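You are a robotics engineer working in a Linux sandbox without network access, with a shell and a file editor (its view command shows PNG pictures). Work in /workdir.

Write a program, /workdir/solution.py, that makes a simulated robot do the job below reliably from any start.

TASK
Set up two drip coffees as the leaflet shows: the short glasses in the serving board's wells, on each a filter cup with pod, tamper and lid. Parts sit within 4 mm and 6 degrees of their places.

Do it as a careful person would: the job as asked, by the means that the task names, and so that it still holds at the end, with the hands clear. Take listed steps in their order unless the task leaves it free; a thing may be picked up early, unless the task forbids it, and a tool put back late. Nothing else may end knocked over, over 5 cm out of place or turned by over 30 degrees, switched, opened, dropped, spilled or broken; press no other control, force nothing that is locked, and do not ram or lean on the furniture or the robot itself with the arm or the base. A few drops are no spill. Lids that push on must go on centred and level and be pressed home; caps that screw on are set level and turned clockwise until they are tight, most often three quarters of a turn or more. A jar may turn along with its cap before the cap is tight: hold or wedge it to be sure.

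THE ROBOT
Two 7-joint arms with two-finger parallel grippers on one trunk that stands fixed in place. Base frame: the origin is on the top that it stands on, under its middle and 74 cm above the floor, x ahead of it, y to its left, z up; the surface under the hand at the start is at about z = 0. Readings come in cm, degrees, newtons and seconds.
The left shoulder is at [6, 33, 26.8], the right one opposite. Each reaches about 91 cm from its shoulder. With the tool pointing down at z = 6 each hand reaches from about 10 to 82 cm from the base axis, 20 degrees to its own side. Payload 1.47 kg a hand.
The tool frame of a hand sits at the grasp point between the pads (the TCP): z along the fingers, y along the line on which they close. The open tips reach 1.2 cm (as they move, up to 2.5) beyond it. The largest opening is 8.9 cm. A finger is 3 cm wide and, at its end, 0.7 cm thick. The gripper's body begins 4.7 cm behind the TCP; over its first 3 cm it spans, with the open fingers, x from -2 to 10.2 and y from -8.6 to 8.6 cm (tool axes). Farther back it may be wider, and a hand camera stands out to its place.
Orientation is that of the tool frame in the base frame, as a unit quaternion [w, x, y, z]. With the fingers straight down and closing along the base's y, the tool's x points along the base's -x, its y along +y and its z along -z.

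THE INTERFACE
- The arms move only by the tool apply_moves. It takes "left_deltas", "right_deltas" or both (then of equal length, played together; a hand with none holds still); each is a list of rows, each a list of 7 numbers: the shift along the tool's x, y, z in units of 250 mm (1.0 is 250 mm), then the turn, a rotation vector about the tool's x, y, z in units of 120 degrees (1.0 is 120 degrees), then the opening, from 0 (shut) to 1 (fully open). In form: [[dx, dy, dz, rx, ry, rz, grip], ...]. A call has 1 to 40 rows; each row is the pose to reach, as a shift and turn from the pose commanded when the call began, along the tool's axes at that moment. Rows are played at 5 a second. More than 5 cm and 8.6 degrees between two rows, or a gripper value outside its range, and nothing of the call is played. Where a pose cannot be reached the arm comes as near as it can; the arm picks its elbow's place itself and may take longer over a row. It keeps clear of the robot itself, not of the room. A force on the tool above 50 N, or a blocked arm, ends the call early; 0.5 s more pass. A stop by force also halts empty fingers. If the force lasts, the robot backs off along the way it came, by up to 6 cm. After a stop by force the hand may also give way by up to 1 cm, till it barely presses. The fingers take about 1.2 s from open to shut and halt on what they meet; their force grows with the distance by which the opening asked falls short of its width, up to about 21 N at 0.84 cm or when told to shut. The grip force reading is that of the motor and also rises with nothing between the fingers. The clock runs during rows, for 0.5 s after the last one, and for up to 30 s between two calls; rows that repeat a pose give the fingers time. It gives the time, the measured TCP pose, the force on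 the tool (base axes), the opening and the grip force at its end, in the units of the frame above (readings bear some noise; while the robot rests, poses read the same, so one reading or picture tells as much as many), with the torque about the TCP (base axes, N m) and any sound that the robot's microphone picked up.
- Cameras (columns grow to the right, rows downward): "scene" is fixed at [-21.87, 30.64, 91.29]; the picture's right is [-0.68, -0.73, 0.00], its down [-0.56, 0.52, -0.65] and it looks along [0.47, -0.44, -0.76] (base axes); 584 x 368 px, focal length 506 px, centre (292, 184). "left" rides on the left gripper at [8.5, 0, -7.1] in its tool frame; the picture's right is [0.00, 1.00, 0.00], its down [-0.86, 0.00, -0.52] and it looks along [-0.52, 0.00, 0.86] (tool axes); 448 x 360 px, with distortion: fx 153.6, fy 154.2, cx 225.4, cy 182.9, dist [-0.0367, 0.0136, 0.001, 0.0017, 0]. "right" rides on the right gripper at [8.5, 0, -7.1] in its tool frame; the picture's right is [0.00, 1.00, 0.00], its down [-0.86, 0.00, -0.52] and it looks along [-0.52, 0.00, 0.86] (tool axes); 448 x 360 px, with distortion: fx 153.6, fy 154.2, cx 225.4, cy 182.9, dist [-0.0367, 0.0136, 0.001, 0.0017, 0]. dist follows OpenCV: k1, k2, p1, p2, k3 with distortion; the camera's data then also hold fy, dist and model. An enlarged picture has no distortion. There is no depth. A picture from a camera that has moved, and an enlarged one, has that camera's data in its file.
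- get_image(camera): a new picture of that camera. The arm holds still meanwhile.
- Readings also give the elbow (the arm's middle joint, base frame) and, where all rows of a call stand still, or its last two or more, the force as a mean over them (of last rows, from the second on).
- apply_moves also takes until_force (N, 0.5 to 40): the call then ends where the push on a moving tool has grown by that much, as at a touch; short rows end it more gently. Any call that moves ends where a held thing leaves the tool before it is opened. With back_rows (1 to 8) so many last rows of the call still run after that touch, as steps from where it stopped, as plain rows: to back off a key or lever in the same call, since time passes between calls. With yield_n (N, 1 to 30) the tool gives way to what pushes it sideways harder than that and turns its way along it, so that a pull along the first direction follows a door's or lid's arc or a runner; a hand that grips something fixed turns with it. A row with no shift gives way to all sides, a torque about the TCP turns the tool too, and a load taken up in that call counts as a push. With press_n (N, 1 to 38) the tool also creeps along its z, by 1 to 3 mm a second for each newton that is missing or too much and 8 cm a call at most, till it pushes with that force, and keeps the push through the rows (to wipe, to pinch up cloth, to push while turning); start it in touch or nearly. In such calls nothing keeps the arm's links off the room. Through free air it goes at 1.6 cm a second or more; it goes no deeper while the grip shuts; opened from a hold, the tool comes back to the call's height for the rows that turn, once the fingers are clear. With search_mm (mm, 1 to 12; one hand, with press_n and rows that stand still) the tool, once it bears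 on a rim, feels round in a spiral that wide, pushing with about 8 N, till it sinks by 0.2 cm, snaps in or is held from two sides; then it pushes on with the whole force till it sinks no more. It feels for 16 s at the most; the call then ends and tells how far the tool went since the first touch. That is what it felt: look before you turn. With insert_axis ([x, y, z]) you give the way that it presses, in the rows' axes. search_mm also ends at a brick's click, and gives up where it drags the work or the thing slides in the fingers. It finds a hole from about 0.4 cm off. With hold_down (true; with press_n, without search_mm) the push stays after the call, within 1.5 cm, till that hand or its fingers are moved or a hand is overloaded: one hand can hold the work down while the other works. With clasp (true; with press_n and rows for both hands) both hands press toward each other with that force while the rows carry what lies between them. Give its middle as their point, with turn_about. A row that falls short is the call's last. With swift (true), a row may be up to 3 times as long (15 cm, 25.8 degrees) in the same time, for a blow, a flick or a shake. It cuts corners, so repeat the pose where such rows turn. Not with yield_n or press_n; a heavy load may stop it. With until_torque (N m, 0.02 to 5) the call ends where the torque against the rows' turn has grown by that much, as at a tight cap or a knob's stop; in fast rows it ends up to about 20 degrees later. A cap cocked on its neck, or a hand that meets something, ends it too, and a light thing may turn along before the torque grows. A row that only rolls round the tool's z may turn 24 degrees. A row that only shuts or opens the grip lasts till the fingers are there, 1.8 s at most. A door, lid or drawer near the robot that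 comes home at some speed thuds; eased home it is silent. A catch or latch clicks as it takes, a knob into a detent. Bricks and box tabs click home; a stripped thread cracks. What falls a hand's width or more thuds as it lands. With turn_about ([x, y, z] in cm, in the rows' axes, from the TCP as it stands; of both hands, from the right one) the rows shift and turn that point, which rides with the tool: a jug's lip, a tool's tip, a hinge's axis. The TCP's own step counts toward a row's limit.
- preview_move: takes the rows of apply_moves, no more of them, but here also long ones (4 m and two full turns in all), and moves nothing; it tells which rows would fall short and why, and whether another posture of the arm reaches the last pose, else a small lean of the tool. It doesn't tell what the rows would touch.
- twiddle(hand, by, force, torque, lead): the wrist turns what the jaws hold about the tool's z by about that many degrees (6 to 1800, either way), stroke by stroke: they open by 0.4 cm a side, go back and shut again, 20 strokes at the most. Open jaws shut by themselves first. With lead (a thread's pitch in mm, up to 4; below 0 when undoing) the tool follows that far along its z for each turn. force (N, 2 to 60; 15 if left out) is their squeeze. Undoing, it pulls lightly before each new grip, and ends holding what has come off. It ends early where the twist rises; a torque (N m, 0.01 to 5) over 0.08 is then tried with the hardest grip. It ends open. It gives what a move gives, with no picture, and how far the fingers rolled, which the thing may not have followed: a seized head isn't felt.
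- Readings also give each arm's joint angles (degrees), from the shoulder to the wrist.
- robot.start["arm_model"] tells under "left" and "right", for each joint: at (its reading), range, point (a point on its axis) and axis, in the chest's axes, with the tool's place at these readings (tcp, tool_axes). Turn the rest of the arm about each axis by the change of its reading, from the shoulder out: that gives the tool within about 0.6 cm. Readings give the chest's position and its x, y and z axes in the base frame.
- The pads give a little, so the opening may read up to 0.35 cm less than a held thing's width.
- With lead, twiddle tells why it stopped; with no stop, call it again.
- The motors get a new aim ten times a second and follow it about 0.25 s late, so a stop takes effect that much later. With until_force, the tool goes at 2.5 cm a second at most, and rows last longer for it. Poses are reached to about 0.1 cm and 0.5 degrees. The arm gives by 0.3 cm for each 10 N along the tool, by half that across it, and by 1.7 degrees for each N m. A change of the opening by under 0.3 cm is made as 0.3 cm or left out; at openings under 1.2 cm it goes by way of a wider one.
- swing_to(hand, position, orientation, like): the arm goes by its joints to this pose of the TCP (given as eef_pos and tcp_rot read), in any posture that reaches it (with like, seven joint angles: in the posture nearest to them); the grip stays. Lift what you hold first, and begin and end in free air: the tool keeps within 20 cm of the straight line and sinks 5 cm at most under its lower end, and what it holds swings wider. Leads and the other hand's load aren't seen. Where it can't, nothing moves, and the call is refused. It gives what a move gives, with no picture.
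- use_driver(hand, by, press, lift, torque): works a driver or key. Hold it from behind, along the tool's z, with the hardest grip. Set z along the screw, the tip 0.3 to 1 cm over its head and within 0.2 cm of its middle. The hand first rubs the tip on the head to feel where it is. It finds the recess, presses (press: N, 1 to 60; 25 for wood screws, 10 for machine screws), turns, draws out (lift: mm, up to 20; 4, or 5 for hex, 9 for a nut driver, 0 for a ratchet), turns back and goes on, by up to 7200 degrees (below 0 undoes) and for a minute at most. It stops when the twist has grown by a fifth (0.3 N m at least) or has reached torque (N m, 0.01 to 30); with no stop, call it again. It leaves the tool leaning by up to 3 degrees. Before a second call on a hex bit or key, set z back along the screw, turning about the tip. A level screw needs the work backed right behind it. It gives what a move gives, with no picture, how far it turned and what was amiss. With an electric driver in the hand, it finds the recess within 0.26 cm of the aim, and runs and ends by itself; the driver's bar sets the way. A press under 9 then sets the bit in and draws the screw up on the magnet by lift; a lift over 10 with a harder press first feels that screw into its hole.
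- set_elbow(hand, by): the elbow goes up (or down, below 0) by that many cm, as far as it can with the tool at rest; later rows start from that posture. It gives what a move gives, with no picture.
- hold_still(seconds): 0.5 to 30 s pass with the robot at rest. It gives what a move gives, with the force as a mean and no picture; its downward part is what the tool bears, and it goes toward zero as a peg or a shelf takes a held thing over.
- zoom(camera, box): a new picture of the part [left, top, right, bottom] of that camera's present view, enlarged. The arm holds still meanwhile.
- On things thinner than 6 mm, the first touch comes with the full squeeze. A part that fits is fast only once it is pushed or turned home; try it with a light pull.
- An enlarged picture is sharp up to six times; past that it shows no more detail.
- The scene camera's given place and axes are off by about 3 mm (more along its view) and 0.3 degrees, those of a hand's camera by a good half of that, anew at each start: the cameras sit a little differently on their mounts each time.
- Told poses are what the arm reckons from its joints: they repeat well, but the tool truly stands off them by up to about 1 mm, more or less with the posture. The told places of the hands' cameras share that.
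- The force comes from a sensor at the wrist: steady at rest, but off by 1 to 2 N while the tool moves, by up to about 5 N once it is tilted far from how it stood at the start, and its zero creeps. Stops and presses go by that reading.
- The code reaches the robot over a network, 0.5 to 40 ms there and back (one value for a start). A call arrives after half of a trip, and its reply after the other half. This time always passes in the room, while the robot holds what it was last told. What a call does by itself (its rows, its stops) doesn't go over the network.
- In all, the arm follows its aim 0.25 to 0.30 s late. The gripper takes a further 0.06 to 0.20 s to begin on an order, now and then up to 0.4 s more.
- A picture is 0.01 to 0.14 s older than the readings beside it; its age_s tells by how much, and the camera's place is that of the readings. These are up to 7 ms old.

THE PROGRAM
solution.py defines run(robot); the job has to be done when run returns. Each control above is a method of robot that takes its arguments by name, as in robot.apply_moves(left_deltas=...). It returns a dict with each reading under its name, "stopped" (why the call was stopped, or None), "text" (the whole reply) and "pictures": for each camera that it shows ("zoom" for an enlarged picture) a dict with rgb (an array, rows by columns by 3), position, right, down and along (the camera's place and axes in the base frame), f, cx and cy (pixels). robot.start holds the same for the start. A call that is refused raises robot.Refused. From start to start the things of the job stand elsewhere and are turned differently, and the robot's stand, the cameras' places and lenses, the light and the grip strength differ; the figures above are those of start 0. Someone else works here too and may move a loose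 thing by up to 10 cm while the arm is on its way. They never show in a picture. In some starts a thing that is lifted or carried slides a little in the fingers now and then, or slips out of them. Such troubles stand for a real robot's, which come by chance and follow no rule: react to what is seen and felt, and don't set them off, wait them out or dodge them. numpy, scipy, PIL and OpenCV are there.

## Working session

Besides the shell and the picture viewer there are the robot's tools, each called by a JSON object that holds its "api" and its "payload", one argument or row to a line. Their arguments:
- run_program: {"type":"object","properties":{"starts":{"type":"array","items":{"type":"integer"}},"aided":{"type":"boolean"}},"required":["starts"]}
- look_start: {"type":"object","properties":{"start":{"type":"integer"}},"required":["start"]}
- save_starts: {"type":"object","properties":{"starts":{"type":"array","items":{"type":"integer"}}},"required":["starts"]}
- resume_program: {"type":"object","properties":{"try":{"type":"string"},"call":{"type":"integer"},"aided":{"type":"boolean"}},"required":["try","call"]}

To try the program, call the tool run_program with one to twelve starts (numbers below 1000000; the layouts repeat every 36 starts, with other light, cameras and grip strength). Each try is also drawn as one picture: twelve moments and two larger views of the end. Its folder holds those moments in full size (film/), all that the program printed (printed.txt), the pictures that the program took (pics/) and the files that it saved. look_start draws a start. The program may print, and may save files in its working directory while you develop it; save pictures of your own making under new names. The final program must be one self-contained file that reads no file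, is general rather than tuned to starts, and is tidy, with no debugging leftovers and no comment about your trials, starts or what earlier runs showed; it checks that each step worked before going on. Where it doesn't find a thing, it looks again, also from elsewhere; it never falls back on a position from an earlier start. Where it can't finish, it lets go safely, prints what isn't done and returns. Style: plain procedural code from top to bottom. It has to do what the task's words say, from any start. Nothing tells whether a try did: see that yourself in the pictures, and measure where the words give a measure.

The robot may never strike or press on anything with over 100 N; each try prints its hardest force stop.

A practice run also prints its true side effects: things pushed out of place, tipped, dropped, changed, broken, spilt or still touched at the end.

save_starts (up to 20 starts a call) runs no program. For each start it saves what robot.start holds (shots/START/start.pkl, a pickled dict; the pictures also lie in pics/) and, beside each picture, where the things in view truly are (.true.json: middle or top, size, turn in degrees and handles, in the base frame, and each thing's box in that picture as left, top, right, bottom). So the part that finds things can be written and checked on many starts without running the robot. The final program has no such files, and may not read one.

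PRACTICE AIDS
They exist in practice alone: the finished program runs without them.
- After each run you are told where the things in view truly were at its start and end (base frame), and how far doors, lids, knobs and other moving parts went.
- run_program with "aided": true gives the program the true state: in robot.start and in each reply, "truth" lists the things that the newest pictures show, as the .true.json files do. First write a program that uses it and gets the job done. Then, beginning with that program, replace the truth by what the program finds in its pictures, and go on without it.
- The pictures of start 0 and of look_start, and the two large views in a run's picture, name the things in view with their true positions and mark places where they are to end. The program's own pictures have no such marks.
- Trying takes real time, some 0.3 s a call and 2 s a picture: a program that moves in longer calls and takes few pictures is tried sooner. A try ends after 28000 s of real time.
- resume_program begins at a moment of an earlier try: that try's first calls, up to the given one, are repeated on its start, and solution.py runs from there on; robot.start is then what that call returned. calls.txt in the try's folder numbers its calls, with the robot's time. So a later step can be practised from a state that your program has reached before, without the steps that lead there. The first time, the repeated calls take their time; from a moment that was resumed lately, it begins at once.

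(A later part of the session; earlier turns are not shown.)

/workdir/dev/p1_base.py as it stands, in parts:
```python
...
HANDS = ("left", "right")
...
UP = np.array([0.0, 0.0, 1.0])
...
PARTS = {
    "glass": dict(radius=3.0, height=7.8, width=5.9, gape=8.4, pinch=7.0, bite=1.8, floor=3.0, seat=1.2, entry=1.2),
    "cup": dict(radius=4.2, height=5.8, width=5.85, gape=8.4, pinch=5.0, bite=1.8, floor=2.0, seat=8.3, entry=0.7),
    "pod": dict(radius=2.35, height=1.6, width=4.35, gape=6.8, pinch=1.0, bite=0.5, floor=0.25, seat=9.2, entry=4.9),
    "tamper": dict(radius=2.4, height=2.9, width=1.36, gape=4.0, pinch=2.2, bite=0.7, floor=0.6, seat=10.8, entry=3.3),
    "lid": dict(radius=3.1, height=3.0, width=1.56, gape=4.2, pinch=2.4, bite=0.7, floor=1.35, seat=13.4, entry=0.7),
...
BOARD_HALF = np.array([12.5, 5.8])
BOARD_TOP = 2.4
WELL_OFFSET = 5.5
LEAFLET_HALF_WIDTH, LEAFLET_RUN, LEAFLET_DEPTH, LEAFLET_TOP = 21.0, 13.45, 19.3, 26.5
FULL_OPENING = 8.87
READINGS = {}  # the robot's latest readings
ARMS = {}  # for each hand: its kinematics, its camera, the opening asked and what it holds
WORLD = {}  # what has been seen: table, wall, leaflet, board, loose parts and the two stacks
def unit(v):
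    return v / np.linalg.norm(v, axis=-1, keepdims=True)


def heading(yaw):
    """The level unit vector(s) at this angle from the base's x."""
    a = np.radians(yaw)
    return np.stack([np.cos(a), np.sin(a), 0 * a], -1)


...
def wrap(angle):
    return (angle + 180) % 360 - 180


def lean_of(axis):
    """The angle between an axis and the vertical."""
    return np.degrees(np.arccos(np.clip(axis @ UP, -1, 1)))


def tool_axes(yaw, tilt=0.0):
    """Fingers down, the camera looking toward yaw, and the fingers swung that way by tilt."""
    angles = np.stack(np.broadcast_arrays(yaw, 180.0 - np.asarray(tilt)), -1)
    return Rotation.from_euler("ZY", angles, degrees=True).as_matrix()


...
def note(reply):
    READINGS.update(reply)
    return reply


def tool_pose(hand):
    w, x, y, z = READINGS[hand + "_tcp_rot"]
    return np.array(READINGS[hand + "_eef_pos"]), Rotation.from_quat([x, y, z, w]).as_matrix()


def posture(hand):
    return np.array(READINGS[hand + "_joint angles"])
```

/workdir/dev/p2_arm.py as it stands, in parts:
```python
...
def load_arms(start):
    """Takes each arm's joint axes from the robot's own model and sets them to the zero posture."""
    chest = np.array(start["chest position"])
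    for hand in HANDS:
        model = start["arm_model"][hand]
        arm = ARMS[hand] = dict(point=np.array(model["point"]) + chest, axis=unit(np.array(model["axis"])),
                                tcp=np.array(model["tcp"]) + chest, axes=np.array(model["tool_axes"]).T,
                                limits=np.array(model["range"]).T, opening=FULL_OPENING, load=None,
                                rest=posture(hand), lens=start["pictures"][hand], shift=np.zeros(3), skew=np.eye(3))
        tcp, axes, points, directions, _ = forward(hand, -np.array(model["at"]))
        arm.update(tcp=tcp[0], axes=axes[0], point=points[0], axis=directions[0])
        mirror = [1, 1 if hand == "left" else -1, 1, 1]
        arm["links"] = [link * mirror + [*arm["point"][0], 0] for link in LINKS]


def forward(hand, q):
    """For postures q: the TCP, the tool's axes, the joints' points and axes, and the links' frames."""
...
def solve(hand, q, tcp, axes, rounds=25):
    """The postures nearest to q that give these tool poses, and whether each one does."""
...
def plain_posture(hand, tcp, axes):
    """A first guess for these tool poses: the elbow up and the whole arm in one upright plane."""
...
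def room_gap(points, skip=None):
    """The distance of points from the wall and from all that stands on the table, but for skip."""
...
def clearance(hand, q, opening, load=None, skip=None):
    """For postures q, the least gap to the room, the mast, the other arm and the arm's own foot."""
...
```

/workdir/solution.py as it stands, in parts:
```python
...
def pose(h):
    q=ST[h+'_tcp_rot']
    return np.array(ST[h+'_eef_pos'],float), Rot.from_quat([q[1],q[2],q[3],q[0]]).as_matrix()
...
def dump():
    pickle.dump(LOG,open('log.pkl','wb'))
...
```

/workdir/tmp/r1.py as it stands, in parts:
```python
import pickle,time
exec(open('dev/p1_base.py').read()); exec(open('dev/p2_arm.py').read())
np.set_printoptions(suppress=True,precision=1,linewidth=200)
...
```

View /workdir/tmp/m.png

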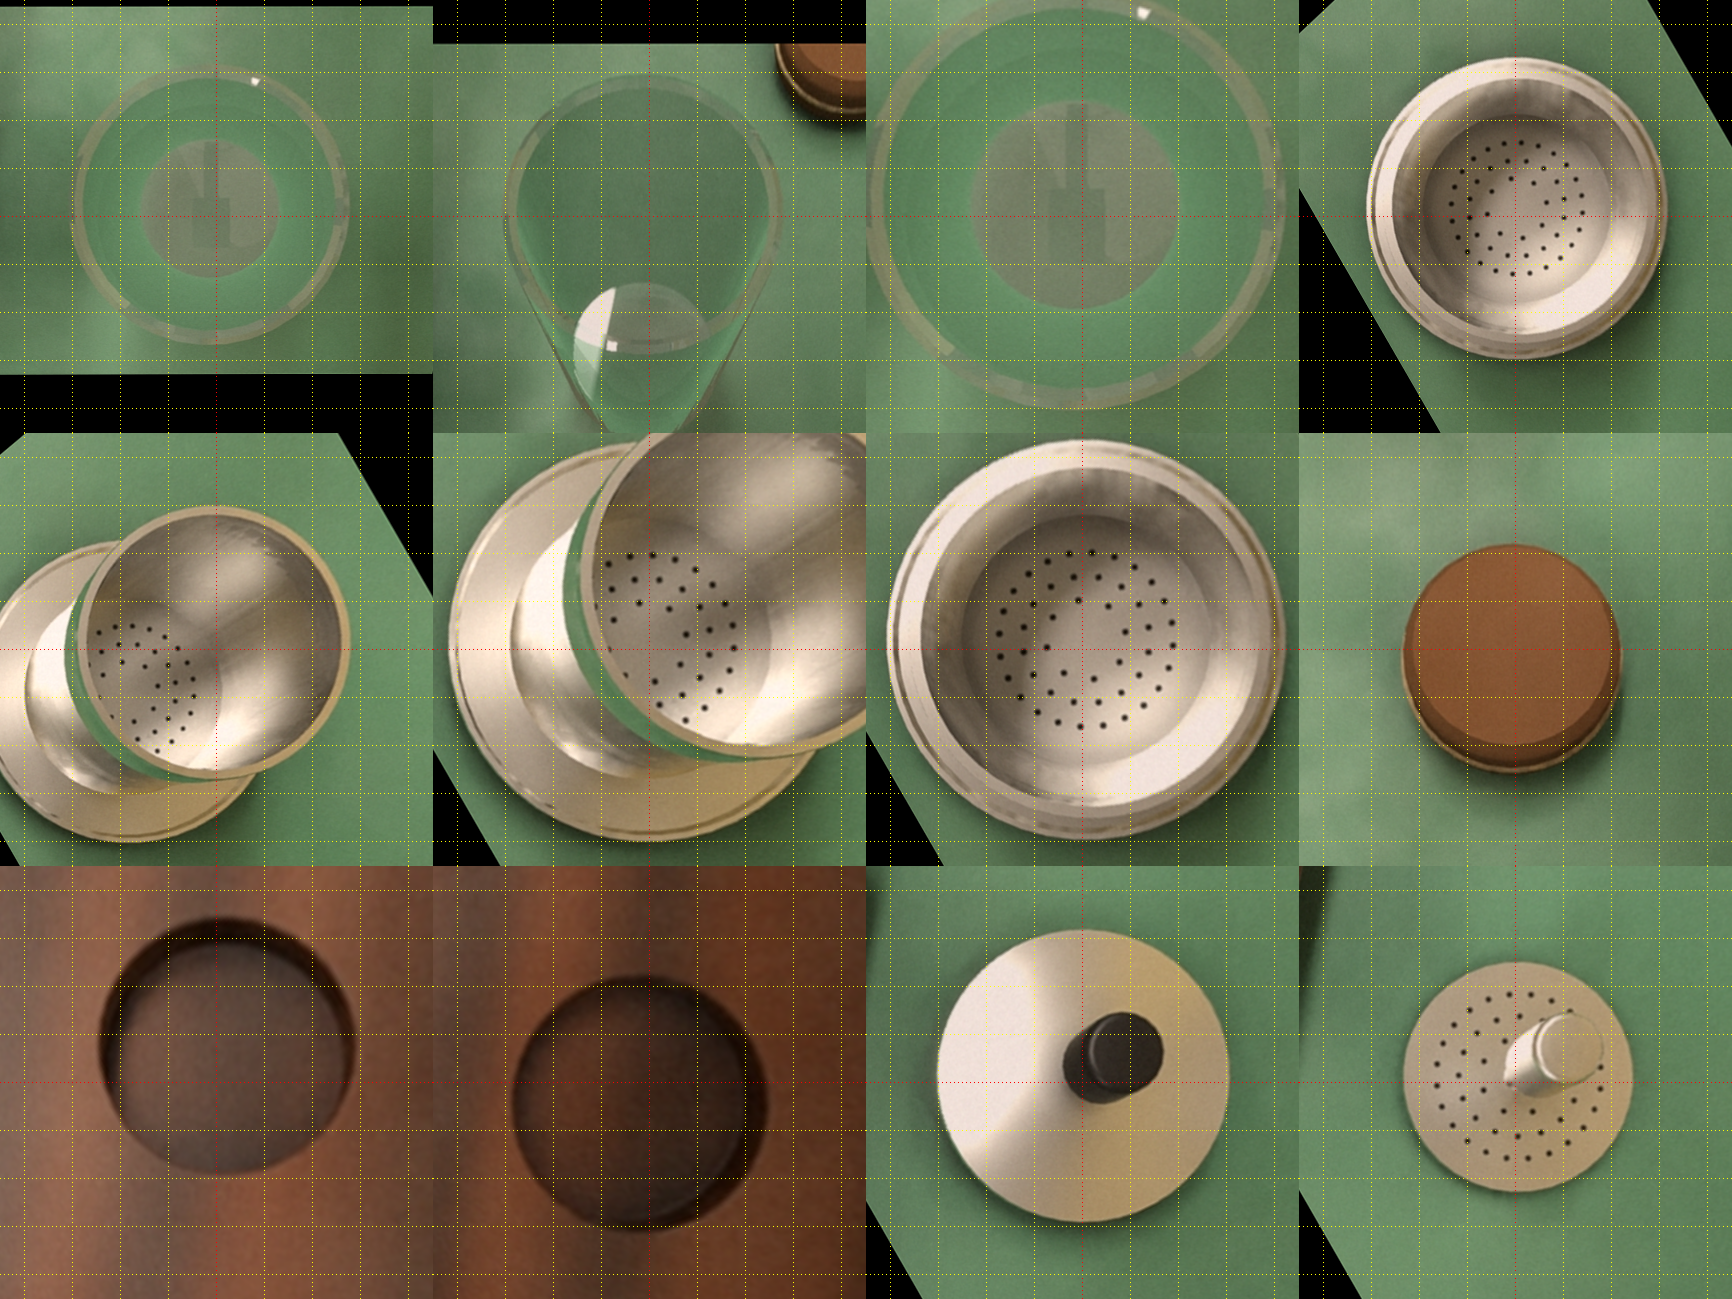

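```bash
cd /workdir; sed -i 's/^WELL_OFFSET = 5.5/WELL_OFFSET = 6.1/' dev/p1_base.py; python3 - <<'E'
s=open('dev/p2_arm.py').read()
s=s.replace(''', shift=np.zeros(3), skew=np.eye(3))''',')')
open('dev/p2_arm.py','w').write(s)
E
cat > dev/p3_move.py <<'E'


# ---------------------------------------------------------------- moving


def rate(hand, path, axes, opening, load=None, skip=None):
    """Rates candidate paths of the TCP: the postures at their first points, and a cost (inf if out of the question)."""
    q, ok = solve(hand, plain_posture(hand, path[0], axes), path[0], axes, 35)
    first, cost, gap = q.copy(), np.zeros(len(q)), np.full(len(q), 50.0)
    for tcp in path:
        live = np.flatnonzero(ok)
        if not len(live):
            break
        q[live], ok[live] = solve(hand, q[live], tcp[live], axes[live])
        gap[live] = np.minimum(gap[live], clearance(hand, q[live], opening, load, skip))
        strain = (np.abs(q[:, 2]) + np.abs(q[:, 4])) / 30 + np.maximum(45 - q[:, 3], 0) / 12 + np.maximum(q[:, 3] - 172, 0) / 3
        cost = np.maximum(cost, strain + np.abs(q[:, 6]) / 150 + np.maximum(np.abs(q[:, 6]) - 150, 0) / 8)
    return first, np.where(ok & (gap > 0.3), cost + 2 * np.maximum(2.5 - gap, 0) ** 2, np.inf)


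def move(robot, hand, tcp=None, axes=None, opening=None, step=2.5, feel=None):
    """Goes straight to a pose; with feel, a push of that many newtons ends it. Returns why it stopped early, if it did."""
    now, now_axes = tool_pose(hand)
    if opening is not None:
        ARMS[hand]["opening"] = opening
    shift = np.zeros(3) if tcp is None else (tcp - now) @ now_axes
    turn = np.zeros(3) if axes is None else Rotation.from_matrix(now_axes.T @ axes).as_rotvec(degrees=True)
    count = int(np.clip(np.ceil(max(np.linalg.norm(shift) / step, np.linalg.norm(turn) / 6)), 1, 40))
    grip = 0.0 if ARMS[hand]["load"] else ARMS[hand]["opening"] / FULL_OPENING
    rows = [[*(shift * k / count / 25).tolist(), *(turn * k / count / 120).tolist(), float(grip)] for k in range(1, count + 1)]
    guard = {"until_force": feel} if feel else {}
    return note(robot.apply_moves(**{hand + "_deltas": rows}, **guard))["stopped"]


def swing(robot, hand, q):
    """Goes to a posture by the joints; False if that is refused or cut short."""
    tcp, axes = forward(hand, q)[:2]
    x, y, z, w = Rotation.from_matrix(axes[0]).as_quat().tolist()
    try:
        reply = robot.swing_to(hand=hand, position=tcp[0].tolist(), orientation=[w, x, y, z], like=q.tolist())
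    except robot.Refused:
        return False
    return not note(reply)["stopped"]


def raised(hand, q, height, radius=None):
    """The posture q with the TCP at least this high, and as near to this radius as the arm allows."""
    tcp, axes = forward(hand, q)[:2]
    out = (tcp[0] - ARMS[hand]["point"][0]) * [1, 1, 0]
    radii = (radius or np.linalg.norm(out)) - np.array([0, 3, 6, 10, 15, 22])
    goals = tcp - out + radii[:, None] * unit(out) + UP * max(height - tcp[0, 2], 0)
    found, ok = solve(hand, np.tile(q, (len(goals), 1)), goals, axes)
    return found[ok.argmax()] if ok.any() else q


def routes(hand, goal):
    """Ways from the present posture to the goal that keep clear of everything, the low and short ones first."""
    arm, start = ARMS[hand], posture(hand)
    ends = forward(hand, [start, goal])[0]
    end_gaps = clearance(hand, [start, goal], arm["opening"], arm["load"])

    def clear(stops):
        q = np.vstack([np.linspace(a, b, int(np.abs(b - a).max() / 2.5) + 4) for a, b in zip([start] + stops, stops)])
        needed = np.minimum((end_gaps - 0.1 + 0.1 * cdist(forward(hand, q)[0], ends)).min(1), 2.0)
        return (clearance(hand, q, arm["opening"], arm["load"]) >= needed).all()

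    if clear([goal]):
        yield [goal]
    for height in np.arange(ends[:, 2].min() + 3, 47, 3.5):
        a, b = raised(hand, start, height), raised(hand, goal, height)
        ways = [[a], [b], [a, b]] + [[a, raised(hand, (a + b) / 2, height, r), b] for r in (30, 44, 58)]
        ways += [[a, raised(hand, a, height, r), raised(hand, b, height, r), b] for r in (32, 46)]
        for way in ways:
            if clear(way + [goal]):
                yield way + [goal]


def travel(robot, hand, goal):
    """Takes the hand to a posture, after the other arm has gone to its rest; False if it does not get there."""
    other = HANDS[hand == "left"]
    if ARMS[other]["out"] and not park(robot, other):
        return False
    ARMS[hand]["out"] = True
    for _ in range(3):
        before = posture(hand)
        for stops, _ in zip(routes(hand, goal), range(6)):
            if all(np.abs(q - posture(hand)).max() < 1 or swing(robot, hand, q) for q in stops):
                return True
            if np.abs(posture(hand) - before).max() > 1:
                break
        if ARMS[hand]["load"] and not gripping(hand):
            break
    return False


def park(robot, hand):
    if travel(robot, hand, ARMS[hand]["rest"]):
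        ARMS[hand]["out"] = False
    return not ARMS[hand]["out"]


def gripping(hand):
    """Whether the fingers still stand as far apart as the part that they took is wide."""
    return READINGS[hand + "_opening"] > 0.6 * PARTS[ARMS[hand]["load"]["kind"]]["width"]


def high_poses(hand, radii, height, tilt):
    """Poses all round the arm's foot with the camera outward: TCPs, axes, postures and costs."""
    azimuth, radius = (a.ravel() for a in np.meshgrid(np.arange(-100.0, 101, 10), radii))
    tcp = ARMS[hand]["point"][0] * [1, 1, 0] + heading(azimuth) * radius[:, None] + UP * height
    axes = tool_axes(azimuth + 180, tilt)
    return tcp, axes, *rate(hand, [tcp], axes, FULL_OPENING)


def choose_rest(hand):
    """Picks the posture in which the arm waits: high, drawn in, and on its own side where the wall allows."""
    tcp, _, q, cost = high_poses(hand, (24.0, 30.0, 36.0, 44.0), 38, 0)
    side = 1 if hand == "left" else -1
    best = np.argmin(cost + np.linalg.norm(tcp[:, :2] - [24, side * 50], axis=1) / 8)
    return q[best] if np.isfinite(cost[best]) else posture(hand)
E
cat > dev/p4_see.py <<'E'


# ---------------------------------------------------------------- seeing

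# The circular edges (radius, height) by which each thing is known.
RINGS = {
    "well": [(2.72, 0.0)],
    "glass": [(2.96, 7.8), (2.72, 7.8), (2.2, 1.1)],
    "cup": [(2.88, 5.8), (2.68, 5.8), (4.2, 0.95)],
    "pod": [(2.02, 1.6), (2.35, 0.8)],
    "tamper": [(2.4, 0.3)],
    "lid": [(3.1, 0.9)],
}
CAMERA_AT = np.array([8.5, 0.0, -7.1])
CAMERA_AXES = np.array([[0.0, 1.0, 0.0], [-0.856, 0.0, -0.517], [-0.517, 0.0, 0.856]])
TABLE_GRID = np.stack(np.meshgrid(np.arange(-20.0, 130), np.arange(-100.0, 101), [0.0], indexing="ij"), -1)[:, :, 0]


def project(picture, points):
    """The pixels of points in a picture, and whether it shows them above the gripper's body."""
    d = points - picture["position"]
    depth = d @ picture["along"]
    x, y = (d @ picture[side] / np.maximum(depth, 1e-3) for side in ("right", "down"))
    u, v = picture["cx"] + picture["f"] * x, picture["cy"] + picture["f"] * y
    rows, columns = picture["rgb"].shape[:2]
    return u, v, (depth > 0) & (y < 0.72) & (u >= 0) & (v >= 0) & (u <= columns - 1) & (v <= rows - 1)


def sample(picture, layer, points):
    """A layer's values at the points (0 where they are out of view), and which are in view."""
    u, v, seen = project(picture, points)
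    return layer[(v * seen + 0.5).astype(int), (u * seen + 0.5).astype(int)] * seen, seen


def camera_at(hand, tcp, axes):
    """The hand camera's whole view from a tool pose."""
    right, down, along = CAMERA_AXES @ axes.T
    return dict(ARMS[hand]["lens"], position=tcp + axes @ CAMERA_AT, right=right, down=down, along=along)


def hues(rgb):
    """Brightness, green over red and green over blue, the last two as logarithms."""
    red, green, blue = np.moveaxis(np.log(cv2.GaussianBlur(rgb.astype(np.float32), (0, 0), 1) + 3), -1, 0)
    return np.exp(green), green - red, green - blue


def take(robot, hand, box=None):
    """An undistorted picture of a part of the hand's view, with its colours sorted against the table's green."""
    lens = ARMS[hand]["lens"]
    rows, columns = lens["rgb"].shape[:2]
    box = np.clip([0, 0, columns, rows] if box is None else box, [0, 0, 40, 40], [columns - 40, rows - 40, columns, rows])
    picture = robot.zoom(camera=hand, box=[int(b) for b in box])["pictures"]["zoom"]
    _, a, b = hues(lens["rgb"])
    table = (a > 0.15) & (b > 0.05)
    cast = np.median(a[table]) - 0.35, np.median(b[table]) - 0.22
    light, a, b = hues(picture["rgb"])
    a, b = a - cast[0], b - cast[1]
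    picture.update(light=light, redness=-a, green=(a > 0.16) & (b > 0.03) & (light > 25), brown=(a < -0.13) & (light > 12),
                   paper=(np.abs(a) < 0.12) & (b < 0.24) & (light > 90))
    return picture


def take_of(robot, hand, point, size):
    """A picture of a stretch of about this size round a point."""
    view = camera_at(hand, *tool_pose(hand))
    d = point - view["position"]
    depth = max(d @ view["along"], 1.0)
    xy = np.array([d @ view["right"], d @ view["down"]]) / depth
    r2 = min(xy @ xy, 2.0)
    middle = [view["cx"], view["cy"]] + view["f"] * xy * (1 + view["dist"][0] * r2 + view["dist"][1] * r2**2)
    half = view["f"] * size / 2 / depth * np.sqrt(1 + xy**2)
    return take(robot, hand, [*(middle - half), *(middle + half)])


def climb(score, start, spread, rounds=10, count=400):
    """The best-scoring parameters near the start, by drawing samples ever closer round the best ones."""
    random = np.random.default_rng(0)
    mean, cover = np.array(start, float), np.diag(np.square(spread, dtype=float))
    floor = cover * 1e-5
    for _ in range(rounds):
        tries = random.multivariate_normal(mean, cover, count)
        tries[0] = mean
        best = tries[np.argsort(-score(tries))[:count // 10]]
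        mean, cover = best[:count // 40].mean(0), 0.85 * np.cov(best.T) + 0.15 * cover + floor
    return mean, score(mean[None])[0]


def fit_outline(pictures, colour, outline, poses):
    """Finds a flat thing of one colour on the green table, given outline(margin): points just inside and outside it."""

    def score(tries, margin):
        ahead, left = heading(tries[:, 2])[:, None], heading(tries[:, 2] + 90)[:, None]
        base = tries[:, None] * [1, 1, 0]
        total = 0
        for points, sign in zip(outline(margin), (1, -1)):
            world = base + points[:, :1] * ahead + points[:, 1:2] * left + points[:, 2:] * UP
            taken = [sample(p, p[colour].astype(np.int8) - p["green"], world) for p in pictures]
            total = total + sign * (sum(v for v, _ in taken) / (sum(s for _, s in taken) + 1)).mean(1) / 2
        return total

    rough = np.concatenate([score(batch, 2.0) for batch in np.array_split(poses, len(poses) // 4000 + 1)])
    found = [climb(lambda t: score(t, 0.5) + score(t, 1.5), poses[k], (1.5, 1.5, 4), 6, 200) for k in np.argsort(-rough)[:3]]
    (x, y, yaw), value = max(found, key=lambda f: f[1])
    return dict(at=np.array([x, y, 0.0]), yaw=yaw) if value > 0.5 else None


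def table_poses(yaws):
    spots = TABLE_GRID[25:115:3, 35:166:3, :2].reshape(-1, 2)
    return np.array([(x, y, yaw) for x, y in spots[on_table(spots)] for yaw in yaws])


def on_table(points, margin=0.0):
    outline = WORLD["table"]
    return np.array([cv2.pointPolygonTest(outline, (float(p[0]), float(p[1])), True) >= margin for p in points])


def leaflet_outline(margin):
    """In the leaflet's frame, whose origin is the middle of its front foot and whose x runs backward."""
    slope = unit(np.array([LEAFLET_RUN, 0, LEAFLET_TOP]))
    half = LEAFLET_HALF_WIDTH
    edge = [np.array([(0, y, 0) + slope * m for y in np.linspace(-half + 3, half - 3, 7)]
                     + [(0, side * (half - m), 0) + slope * s for side in (-1, 1) for s in (3, 8, 14, 21)])
            for m in (margin, -margin)]
    edge[1][:7, [0, 2]] = -margin, 0
    return edge


def board_outline(margin):
    (a, b), along, across = BOARD_HALF, np.linspace(-0.8, 0.8, 6), (-0.6, 0, 0.6)
    return [np.array([(t * a, side * (b + m), z) for side in (-1, 1) for t in along]
                     + [(side * (a + m), t * b, z) for side in (-1, 1) for t in across])
            for m, z in ((-margin, BOARD_TOP), (margin + 0.4, BOARD_TOP / 2))]


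def map_room(pictures):
    """Finds the table's outline, the leaflet, and the wall along the table's edge behind the leaflet."""
    green = np.any([sample(p, p["green"], TABLE_GRID)[0] for p in pictures], 0).astype(np.uint8)
    _, labels, stats, _ = cv2.connectedComponentsWithStats(cv2.morphologyEx(green, cv2.MORPH_OPEN, np.ones((4, 4))))
    cells = TABLE_GRID[(labels == 1 + stats[1:, cv2.CC_STAT_AREA].argmax()) & (green > 0)]
    WORLD["table"] = cv2.convexHull(cells[:, :2].astype(np.float32))
    WORLD["leaflet"] = fit_outline(pictures, "paper", leaflet_outline, table_poses(np.arange(-130.0, 131, 8)))
    if WORLD["leaflet"]:
        yaws = WORLD["leaflet"]["yaw"] + np.arange(-30, 30, 0.5)
        depth = cells @ heading(yaws).T
        edge = np.percentile(depth, 99.8, axis=0)
        best = (depth > edge - 3).sum(0).argmax()
        WORLD["wall"] = dict(at=heading(yaws[best]) * (edge[best] + 0.5), yaw=yaws[best])


def edge_field(rgb, blur):
    """Edges as complex numbers: twice their direction, and a size near 1 on the crest of any clear edge."""
    smooth = cv2.GaussianBlur(np.log(rgb.astype(np.float32) + 15), (0, 0), blur)
    gradient = cv2.Sobel(smooth, cv2.CV_32F, 1, 0) + 1j * cv2.Sobel(smooth, cv2.CV_32F, 0, 1)
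    power = (np.abs(gradient) ** 2).sum(2)
    crest = cv2.dilate(power, np.ones((2 * int(1.5 * blur + 0.5) + 1,) * 2))
    noise = 5 * np.percentile(power[power > 0], 40)
    return ((gradient**2).sum(2) / np.sqrt((power + noise) * (crest + noise))).astype(np.complex64)


def plan_view(picture, height):
    """The picture's edges as a camera looking straight down from the same place would see them."""
    eye = picture["position"]
    rows, columns = picture["rgb"].shape[:2]
    rays = np.array([picture["along"] + ((u - picture["cx"]) * picture["right"] + (v - picture["cy"]) * picture["down"]) / picture["f"]
                     for u in (0, columns) for v in (0, rows)])
    slopes = np.clip(rays[:, :2] / np.maximum(-rays[:, 2:], 0.05), -1.3, 1.3)
    step = max(1 / picture["f"], 0.05 / (eye[2] - height))
    low = slopes.min(0)
    x, y = np.meshgrid(*(np.arange(a, b + 8 * step, step) for a, b in zip(low, slopes.max(0))))
    u, v, seen = project(picture, eye + np.stack([x, y, -np.ones_like(x)], -1))
    source = cv2.GaussianBlur(picture["rgb"], (0, 0), 0.4 * step * picture["f"])
    flat = cv2.remap(source, u.astype(np.float32), v.astype(np.float32), cv2.INTER_LINEAR, borderMode=cv2.BORDER_REPLICATE)
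    return dict(field=edge_field(flat, 0.9) * seen, low=low, step=step, eye=eye)


def upright(plan, kind, height=0.0, rings=None):
    """Places where an upright thing of this kind, standing at this height, matches the edges: (score, base), best first."""
    rings = rings or RINGS[kind]
    eye, step, low = plan["eye"], plan["step"], plan["low"]
    top, total = eye[2] - height - rings[0][1], 0
    for radius, z in rings:
        depth = eye[2] - height - z
        pixels = radius / depth / step
        offsets = np.arange(-int(pixels) - 2, int(pixels) + 3)
        grid = offsets + 1j * offsets[:, None]
        weight = np.maximum(1 - np.abs(np.abs(grid) - pixels), 0)
        kernel = (weight / weight.sum() * np.exp(2j * np.angle(grid))).astype(np.complex64)
        match = sum(cv2.filter2D(np.ascontiguousarray(part(plan["field"])), -1, np.ascontiguousarray(part(kernel)),
                                 borderType=cv2.BORDER_CONSTANT) for part in (np.real, np.imag))
        scale = top / depth
        aligned = np.column_stack([np.eye(2) * scale, (scale - 1) * low / step])
        total = total + cv2.warpAffine(match, aligned, match.shape[::-1], flags=cv2.INTER_LINEAR | cv2.WARP_INVERSE_MAP) / len(rings)
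    span = 2 * int(1.5 / top / step) + 1
    row, column = np.nonzero((total >= cv2.dilate(total, np.ones((span, span)))) & (total > 0.15))
    found = [(float(total[v, u]), np.array([*(eye[:2] + (low + step * np.array([u, v])) * top), height])) for v, u in zip(row, column)]
    return sorted(found, key=lambda f: -f[0])[:8]
E
cat > dev/wrap.py <<'E'


# ================= DEV ONLY =================
import json as _json, time as _time, traceback as _tb
_log = open('dev.log', 'w')
_pics = []
def dbg(*a):
    _log.write(f"[{READINGS.get('clock',0):6.1f}] " + ' '.join(np.array2string(x, precision=2, suppress_small=True) if isinstance(x, np.ndarray) else (f'{x:.2f}' if isinstance(x, float) else str(x)) for x in a) + '\n'); _log.flush()
class _Spy:
    def __init__(s, r): s.r = r; s.start = r.start; s.Refused = r.Refused; s.n = 0; s.pic = 0; s.truth = r.start.get('truth')
    def __getattr__(s, name):
        def call(**k):
            s.n += 1
            try: out = getattr(s.r, name)(**k)
            except s.r.Refused as e:
                dbg('REFUSED', s.n, name, str(k)[:200], e); raise
            if name == 'zoom':
                s.pic += 1
                import sys
                f = sys._getframe(1); names = []
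                while f and len(names) < 5: names.append(f.f_code.co_name); f = f.f_back
                h = k['camera']
                _pics.append(dict(n=s.pic, call=s.n, hand=h, by=names, truth=out.get('truth'), tcp=READINGS[h+'_eef_pos'], rot=READINGS[h+'_tcp_rot'], opening=READINGS[h+'_opening'], load=(ARMS[h]['load'] or {}).get('kind')))
                if out.get('truth'): s.truth = out['truth']
            elif name in ('apply_moves', 'swing_to'):
                h = k.get('hand') or ('left' if 'left_deltas' in k else 'right')
                _log.write(f"    #{s.n} {name[:5]} {h[0]} {out[h+'_eef_pos']} q{[round(x) for x in out[h+'_joint angles']]} F{out[h+'_force']} op{out[h+'_opening']} {(out['stopped'] or '')[:90]} {' '.join(f'{a}={b}' for a,b in out.items() if 'sound' in a or 'heard' in a or 'short' in a)}\n"); _log.flush()
            return out
        return call
_run = run
def run(robot):
    global SPY
    SPY = _Spy(robot); t = _time.time()
    try: _run(SPY)
    finally:
        dbg('real time', _time.time() - t, 'cpu', _time.process_time())
        _json.dump(_pics, open('pics.json', 'w'))
E
cat > dev/p5_survey.py <<'E'


# ---------------------------------------------------------------- finding the things


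def look_around(robot):
    """Raises both hands, turns their cameras round to map the room, and sends the arms to their rests."""
    pictures = []
    for hand in HANDS:
        tcp = tool_pose(hand)[0]
        move(robot, hand, tcp + UP * max(34 - tcp[2], 0))
        pictures.append(take(robot, hand))
        q = posture(hand)
        for roll in np.sign(q[6]) * np.array([40, -70]):
            swing(robot, hand, np.array([*q[:6], roll]))
            pictures.append(take(robot, hand))
        ARMS[hand]["rest"] = posture(hand)
    map_room(pictures)
    if not WORLD["leaflet"]:
        raise RuntimeError("the leaflet was not found, so no way over the table is known to be clear")
    WORLD["board"] = fit_outline(pictures, "brown", board_outline, table_poses(np.arange(0.0, 180, 10)))
    dbg('room', WORLD['leaflet'], WORLD['wall'], WORLD['board'])
    for hand in HANDS:
        before, ARMS[hand]["rest"] = ARMS[hand]["rest"], choose_rest(hand)
        if not park(robot, hand):
            ARMS[hand].update(rest=posture(hand), out=False)


def survey(robot, spots, used):
    """Looks down on these spots of the table from as few poses as will do, away from those used before."""
    views = []
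    for hand in HANDS:
        for tcp, axes, q, cost in zip(*high_poses(hand, (18.0, 28.0, 38.0, 48.0, 58.0, 64.0), 33, -12)):
            if np.isfinite(cost) and all(np.linalg.norm(tcp - before) > 9 for before in used):
                camera = camera_at(hand, tcp, axes)
                u, v, seen = project(camera, spots)
                steep = lean_of(unit(camera["position"] - spots)) < 42
                views.append((hand, q, tcp, cost, seen & steep & (np.abs(u - camera["cx"]) < 150) & (v > 22) & (v < 185)))
    todo, chosen = np.ones(len(spots), bool), []
    while views and todo.any():
        best = max(views, key=lambda view: (view[4] & todo).sum() / (1 + 0.1 * view[3]))
        if not (best[4] & todo).any():
            break
        chosen.append((*best[:3], best[4] & todo))
        todo &= ~best[4]
    dbg('survey', len(spots), 'uncovered', spots[todo][:, :2].tolist(), [(c[0], c[2].round().tolist(), c[3].sum()) for c in chosen])
    for hand, q, tcp, covered in sorted(chosen, key=lambda view: (view[0], view[1][0])):
        if not travel(robot, hand, q):
            continue
        used.append(tcp)
        u, v, _ = project(camera_at(hand, *tool_pose(hand)), spots[covered])
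        for left in (45, 150, 255):
            for top in (0, 85):
                if ((np.abs(u - left - 75) < 62) & (np.abs(v - top - 60) < 50)).any():
                    picture = take(robot, hand, [left, top, left + 150, top + 120])


def run(robot):
    note(robot.start)
    load_arms(robot.start)
    WORLD.update(table=None, wall=None, leaflet=None, board=None, loose=[], stacks=[dict(parts=[]), dict(parts=[])])
    look_around(robot)
    spots = TABLE_GRID[24:115:4, 40:161:4].reshape(-1, 3)
    spots = spots[on_table(spots, 3) & (room_gap(spots + UP * 3, {}) > 3) & (cdist(spots, [ARMS[h]["point"][0] * [1, 1, 0] for h in HANDS]).min(1) < 90)]
    survey(robot, spots, [])
E
sed -i 's/opening=FULL_OPENING, load=None,/opening=FULL_OPENING, load=None, out=False,/' dev/p2_arm.py
cat > build.sh <<'E'
#!/bin/bash
cd /workdir; cat dev/p[0-9]_*.py dev/wrap.py > solution.py; python3 -m py_compile solution.py
E
chmod +x build.sh; ./build.sh; df -h /workdir | tail -1
```

```text
/dev/vda        252G  1.5G   80G   2% /
```

{"api": "run_program", "payload": {
  "starts": [16,8,2],
  "aided": true
}}

```text
start 16: the program ran to its end; ended at 39 s after 53 calls; force stops 0; side effects: none; picture: runs/009_start16/film.png
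truly, at the start (base frame, cm): serving board middle [54.6, -3.2, 1.2], turned -5.0 degrees; short glass middle [57.3, 8.9, 3.9], turned 119.0 degrees; filter cup middle [46.0, -22.3, 2.9], turned 68.0 degrees; coffee pod middle [23.8, -9.3, 0.8], turned 122.0 degrees; coffee tamper middle [37.1, 6.2, 1.5], turned -83.0 degrees; filter lid middle [30.4, 18.6, 1.5], turned 87.0 degrees; short glass middle [73.4, -18.6, 3.9], turned -6.0 degrees; filter cup middle [85.2, -24.0, 2.9], turned 70.0 degrees; coffee pod middle [61.1, -17.3, 0.8], turned 120.0 degrees; coffee tamper middle [82.2, -0.1, 1.5], turned 176.0 degrees; filter lid middle [73.2, 10.2, 1.5], turned 58.0 degrees; coffee leaflet middle [59.8, 28.6, 13.3], turned 3.0 degrees
truly, at the end (base frame, cm): serving board middle [54.6, -3.2, 1.2], turned -5.0 degrees; short glass middle [57.3, 8.9, 3.9], turned 119.0 degrees; filter cup middle [46.0, -22.3, 2.9], turned 68.0 degrees; coffee pod middle [23.8, -9.3, 0.8], turned 122.0 degrees; coffee tamper middle [37.1, 6.2, 1.5], turned -83.0 degrees; filter lid middle [30.4, 18.6, 1.5], turned 87.0 degrees; short glass middle [73.4, -18.6, 3.9], turned -6.0 degrees; filter cup middle [85.2, -24.0, 2.9], turned 70.0 degrees; coffee pod middle [61.1, -17.3, 0.8], turned 120.0 degrees; coffee tamper middle [82.2, -0.1, 1.5], turned 176.0 degrees; filter lid middle [73.2, 10.2, 1.5], turned 58.0 degrees; coffee leaflet middle [59.8, 28.6, 13.3], turned 3.0 degrees

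start 8: the program ran to its end; ended at 33 s after 41 calls; force stops 0; side effects: none; picture: runs/009_start8/film.png
truly, at the start (base frame, cm): serving board middle [57.3, 17.4, 1.2], turned -163.0 degrees; short glass middle [79.6, 11.4, 3.9], turned -134.0 degrees; filter cup middle [71.6, 47.9, 2.9], turned 130.0 degrees; coffee pod middle [86.9, 30.2, 0.8], turned -130.0 degrees; coffee tamper middle [77.8, 28.8, 1.5], turned 50.0 degrees; filter lid middle [56.3, 31.6, 1.5], turned -36.0 degrees; short glass middle [37.1, 14.3, 3.9], turned -97.0 degrees; filter cup middle [24.8, 10.6, 2.9], turned -116.0 degrees; coffee pod middle [38.6, 26.2, 0.8], turned 21.0 degrees; coffee tamper middle [59.8, 3.6, 1.5], turned -123.0 degrees; filter lid middle [41.3, -0.6, 1.5], turned 84.0 degrees; coffee leaflet middle [62.2, -15.1, 13.3], turned -175.0 degrees
truly, at the end (base frame, cm): serving board middle [57.3, 17.4, 1.2], turned -163.0 degrees; short glass middle [79.6, 11.4, 3.9], turned -134.0 degrees; filter cup middle [71.6, 47.9, 2.9], turned 130.0 degrees; coffee pod middle [86.9, 30.2, 0.8], turned -130.0 degrees; coffee tamper middle [77.8, 28.8, 1.5], turned 50.0 degrees; filter lid middle [56.3, 31.6, 1.5], turned -36.0 degrees; short glass middle [37.1, 14.3, 3.9], turned -97.0 degrees; filter cup middle [24.8, 10.6, 2.9], turned -116.0 degrees; coffee pod middle [38.6, 26.2, 0.8], turned 21.0 degrees; coffee tamper middle [59.8, 3.6, 1.5], turned -123.0 degrees; filter lid middle [41.3, -0.6, 1.5], turned 84.0 degrees

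start 2: the program ran to its end; ended at 45 s after 61 calls; force stops 0; side effects: none; picture: runs/009_start2/film.png
truly, at the start (base frame, cm): serving board middle [20.7, -26.8, 1.2], turned -102.0 degrees; short glass middle [36.6, -20.1, 3.9], turned 24.0 degrees; filter cup middle [21.4, 14.0, 2.9], turned -71.0 degrees; coffee pod middle [35.5, -1.6, 0.8], turned -51.0 degrees; coffee tamper middle [35.2, 12.7, 1.5], turned 27.0 degrees; filter lid middle [17.0, -0.7, 1.5], turned 174.0 degrees; short glass middle [43.6, -54.6, 3.9], turned 68.0 degrees; filter cup middle [30.1, -58.7, 2.9], turned -7.0 degrees; coffee pod middle [37.4, -42.9, 0.8], turned 82.0 degrees; coffee tamper middle [12.6, -46.4, 1.5], turned 109.0 degrees; filter lid middle [44.2, -32.9, 1.5], turned 83.0 degrees; coffee leaflet middle [62.0, -26.7, 13.3], turned -95.0 degrees
truly, at the end (base frame, cm): serving board middle [20.7, -26.8, 1.2], turned -102.0 degrees; short glass middle [36.6, -20.1, 3.9], turned 24.0 degrees; filter cup middle [21.4, 14.0, 2.9], turned -71.0 degrees; coffee pod middle [35.5, -1.6, 0.8], turned -51.0 degrees; coffee tamper middle [35.2, 12.7, 1.5], turned 27.0 degrees; filter lid middle [17.0, -0.7, 1.5], turned 174.0 degrees; short glass middle [43.6, -54.6, 3.9], turned 68.0 degrees; filter cup middle [30.1, -58.7, 2.9], turned -7.0 degrees; coffee pod middle [37.4, -42.9, 0.8], turned 82.0 degrees; coffee tamper middle [12.6, -46.4, 1.5], turned 109.0 degrees; filter lid middle [44.2, -32.9, 1.5], turned 83.0 degrees
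```

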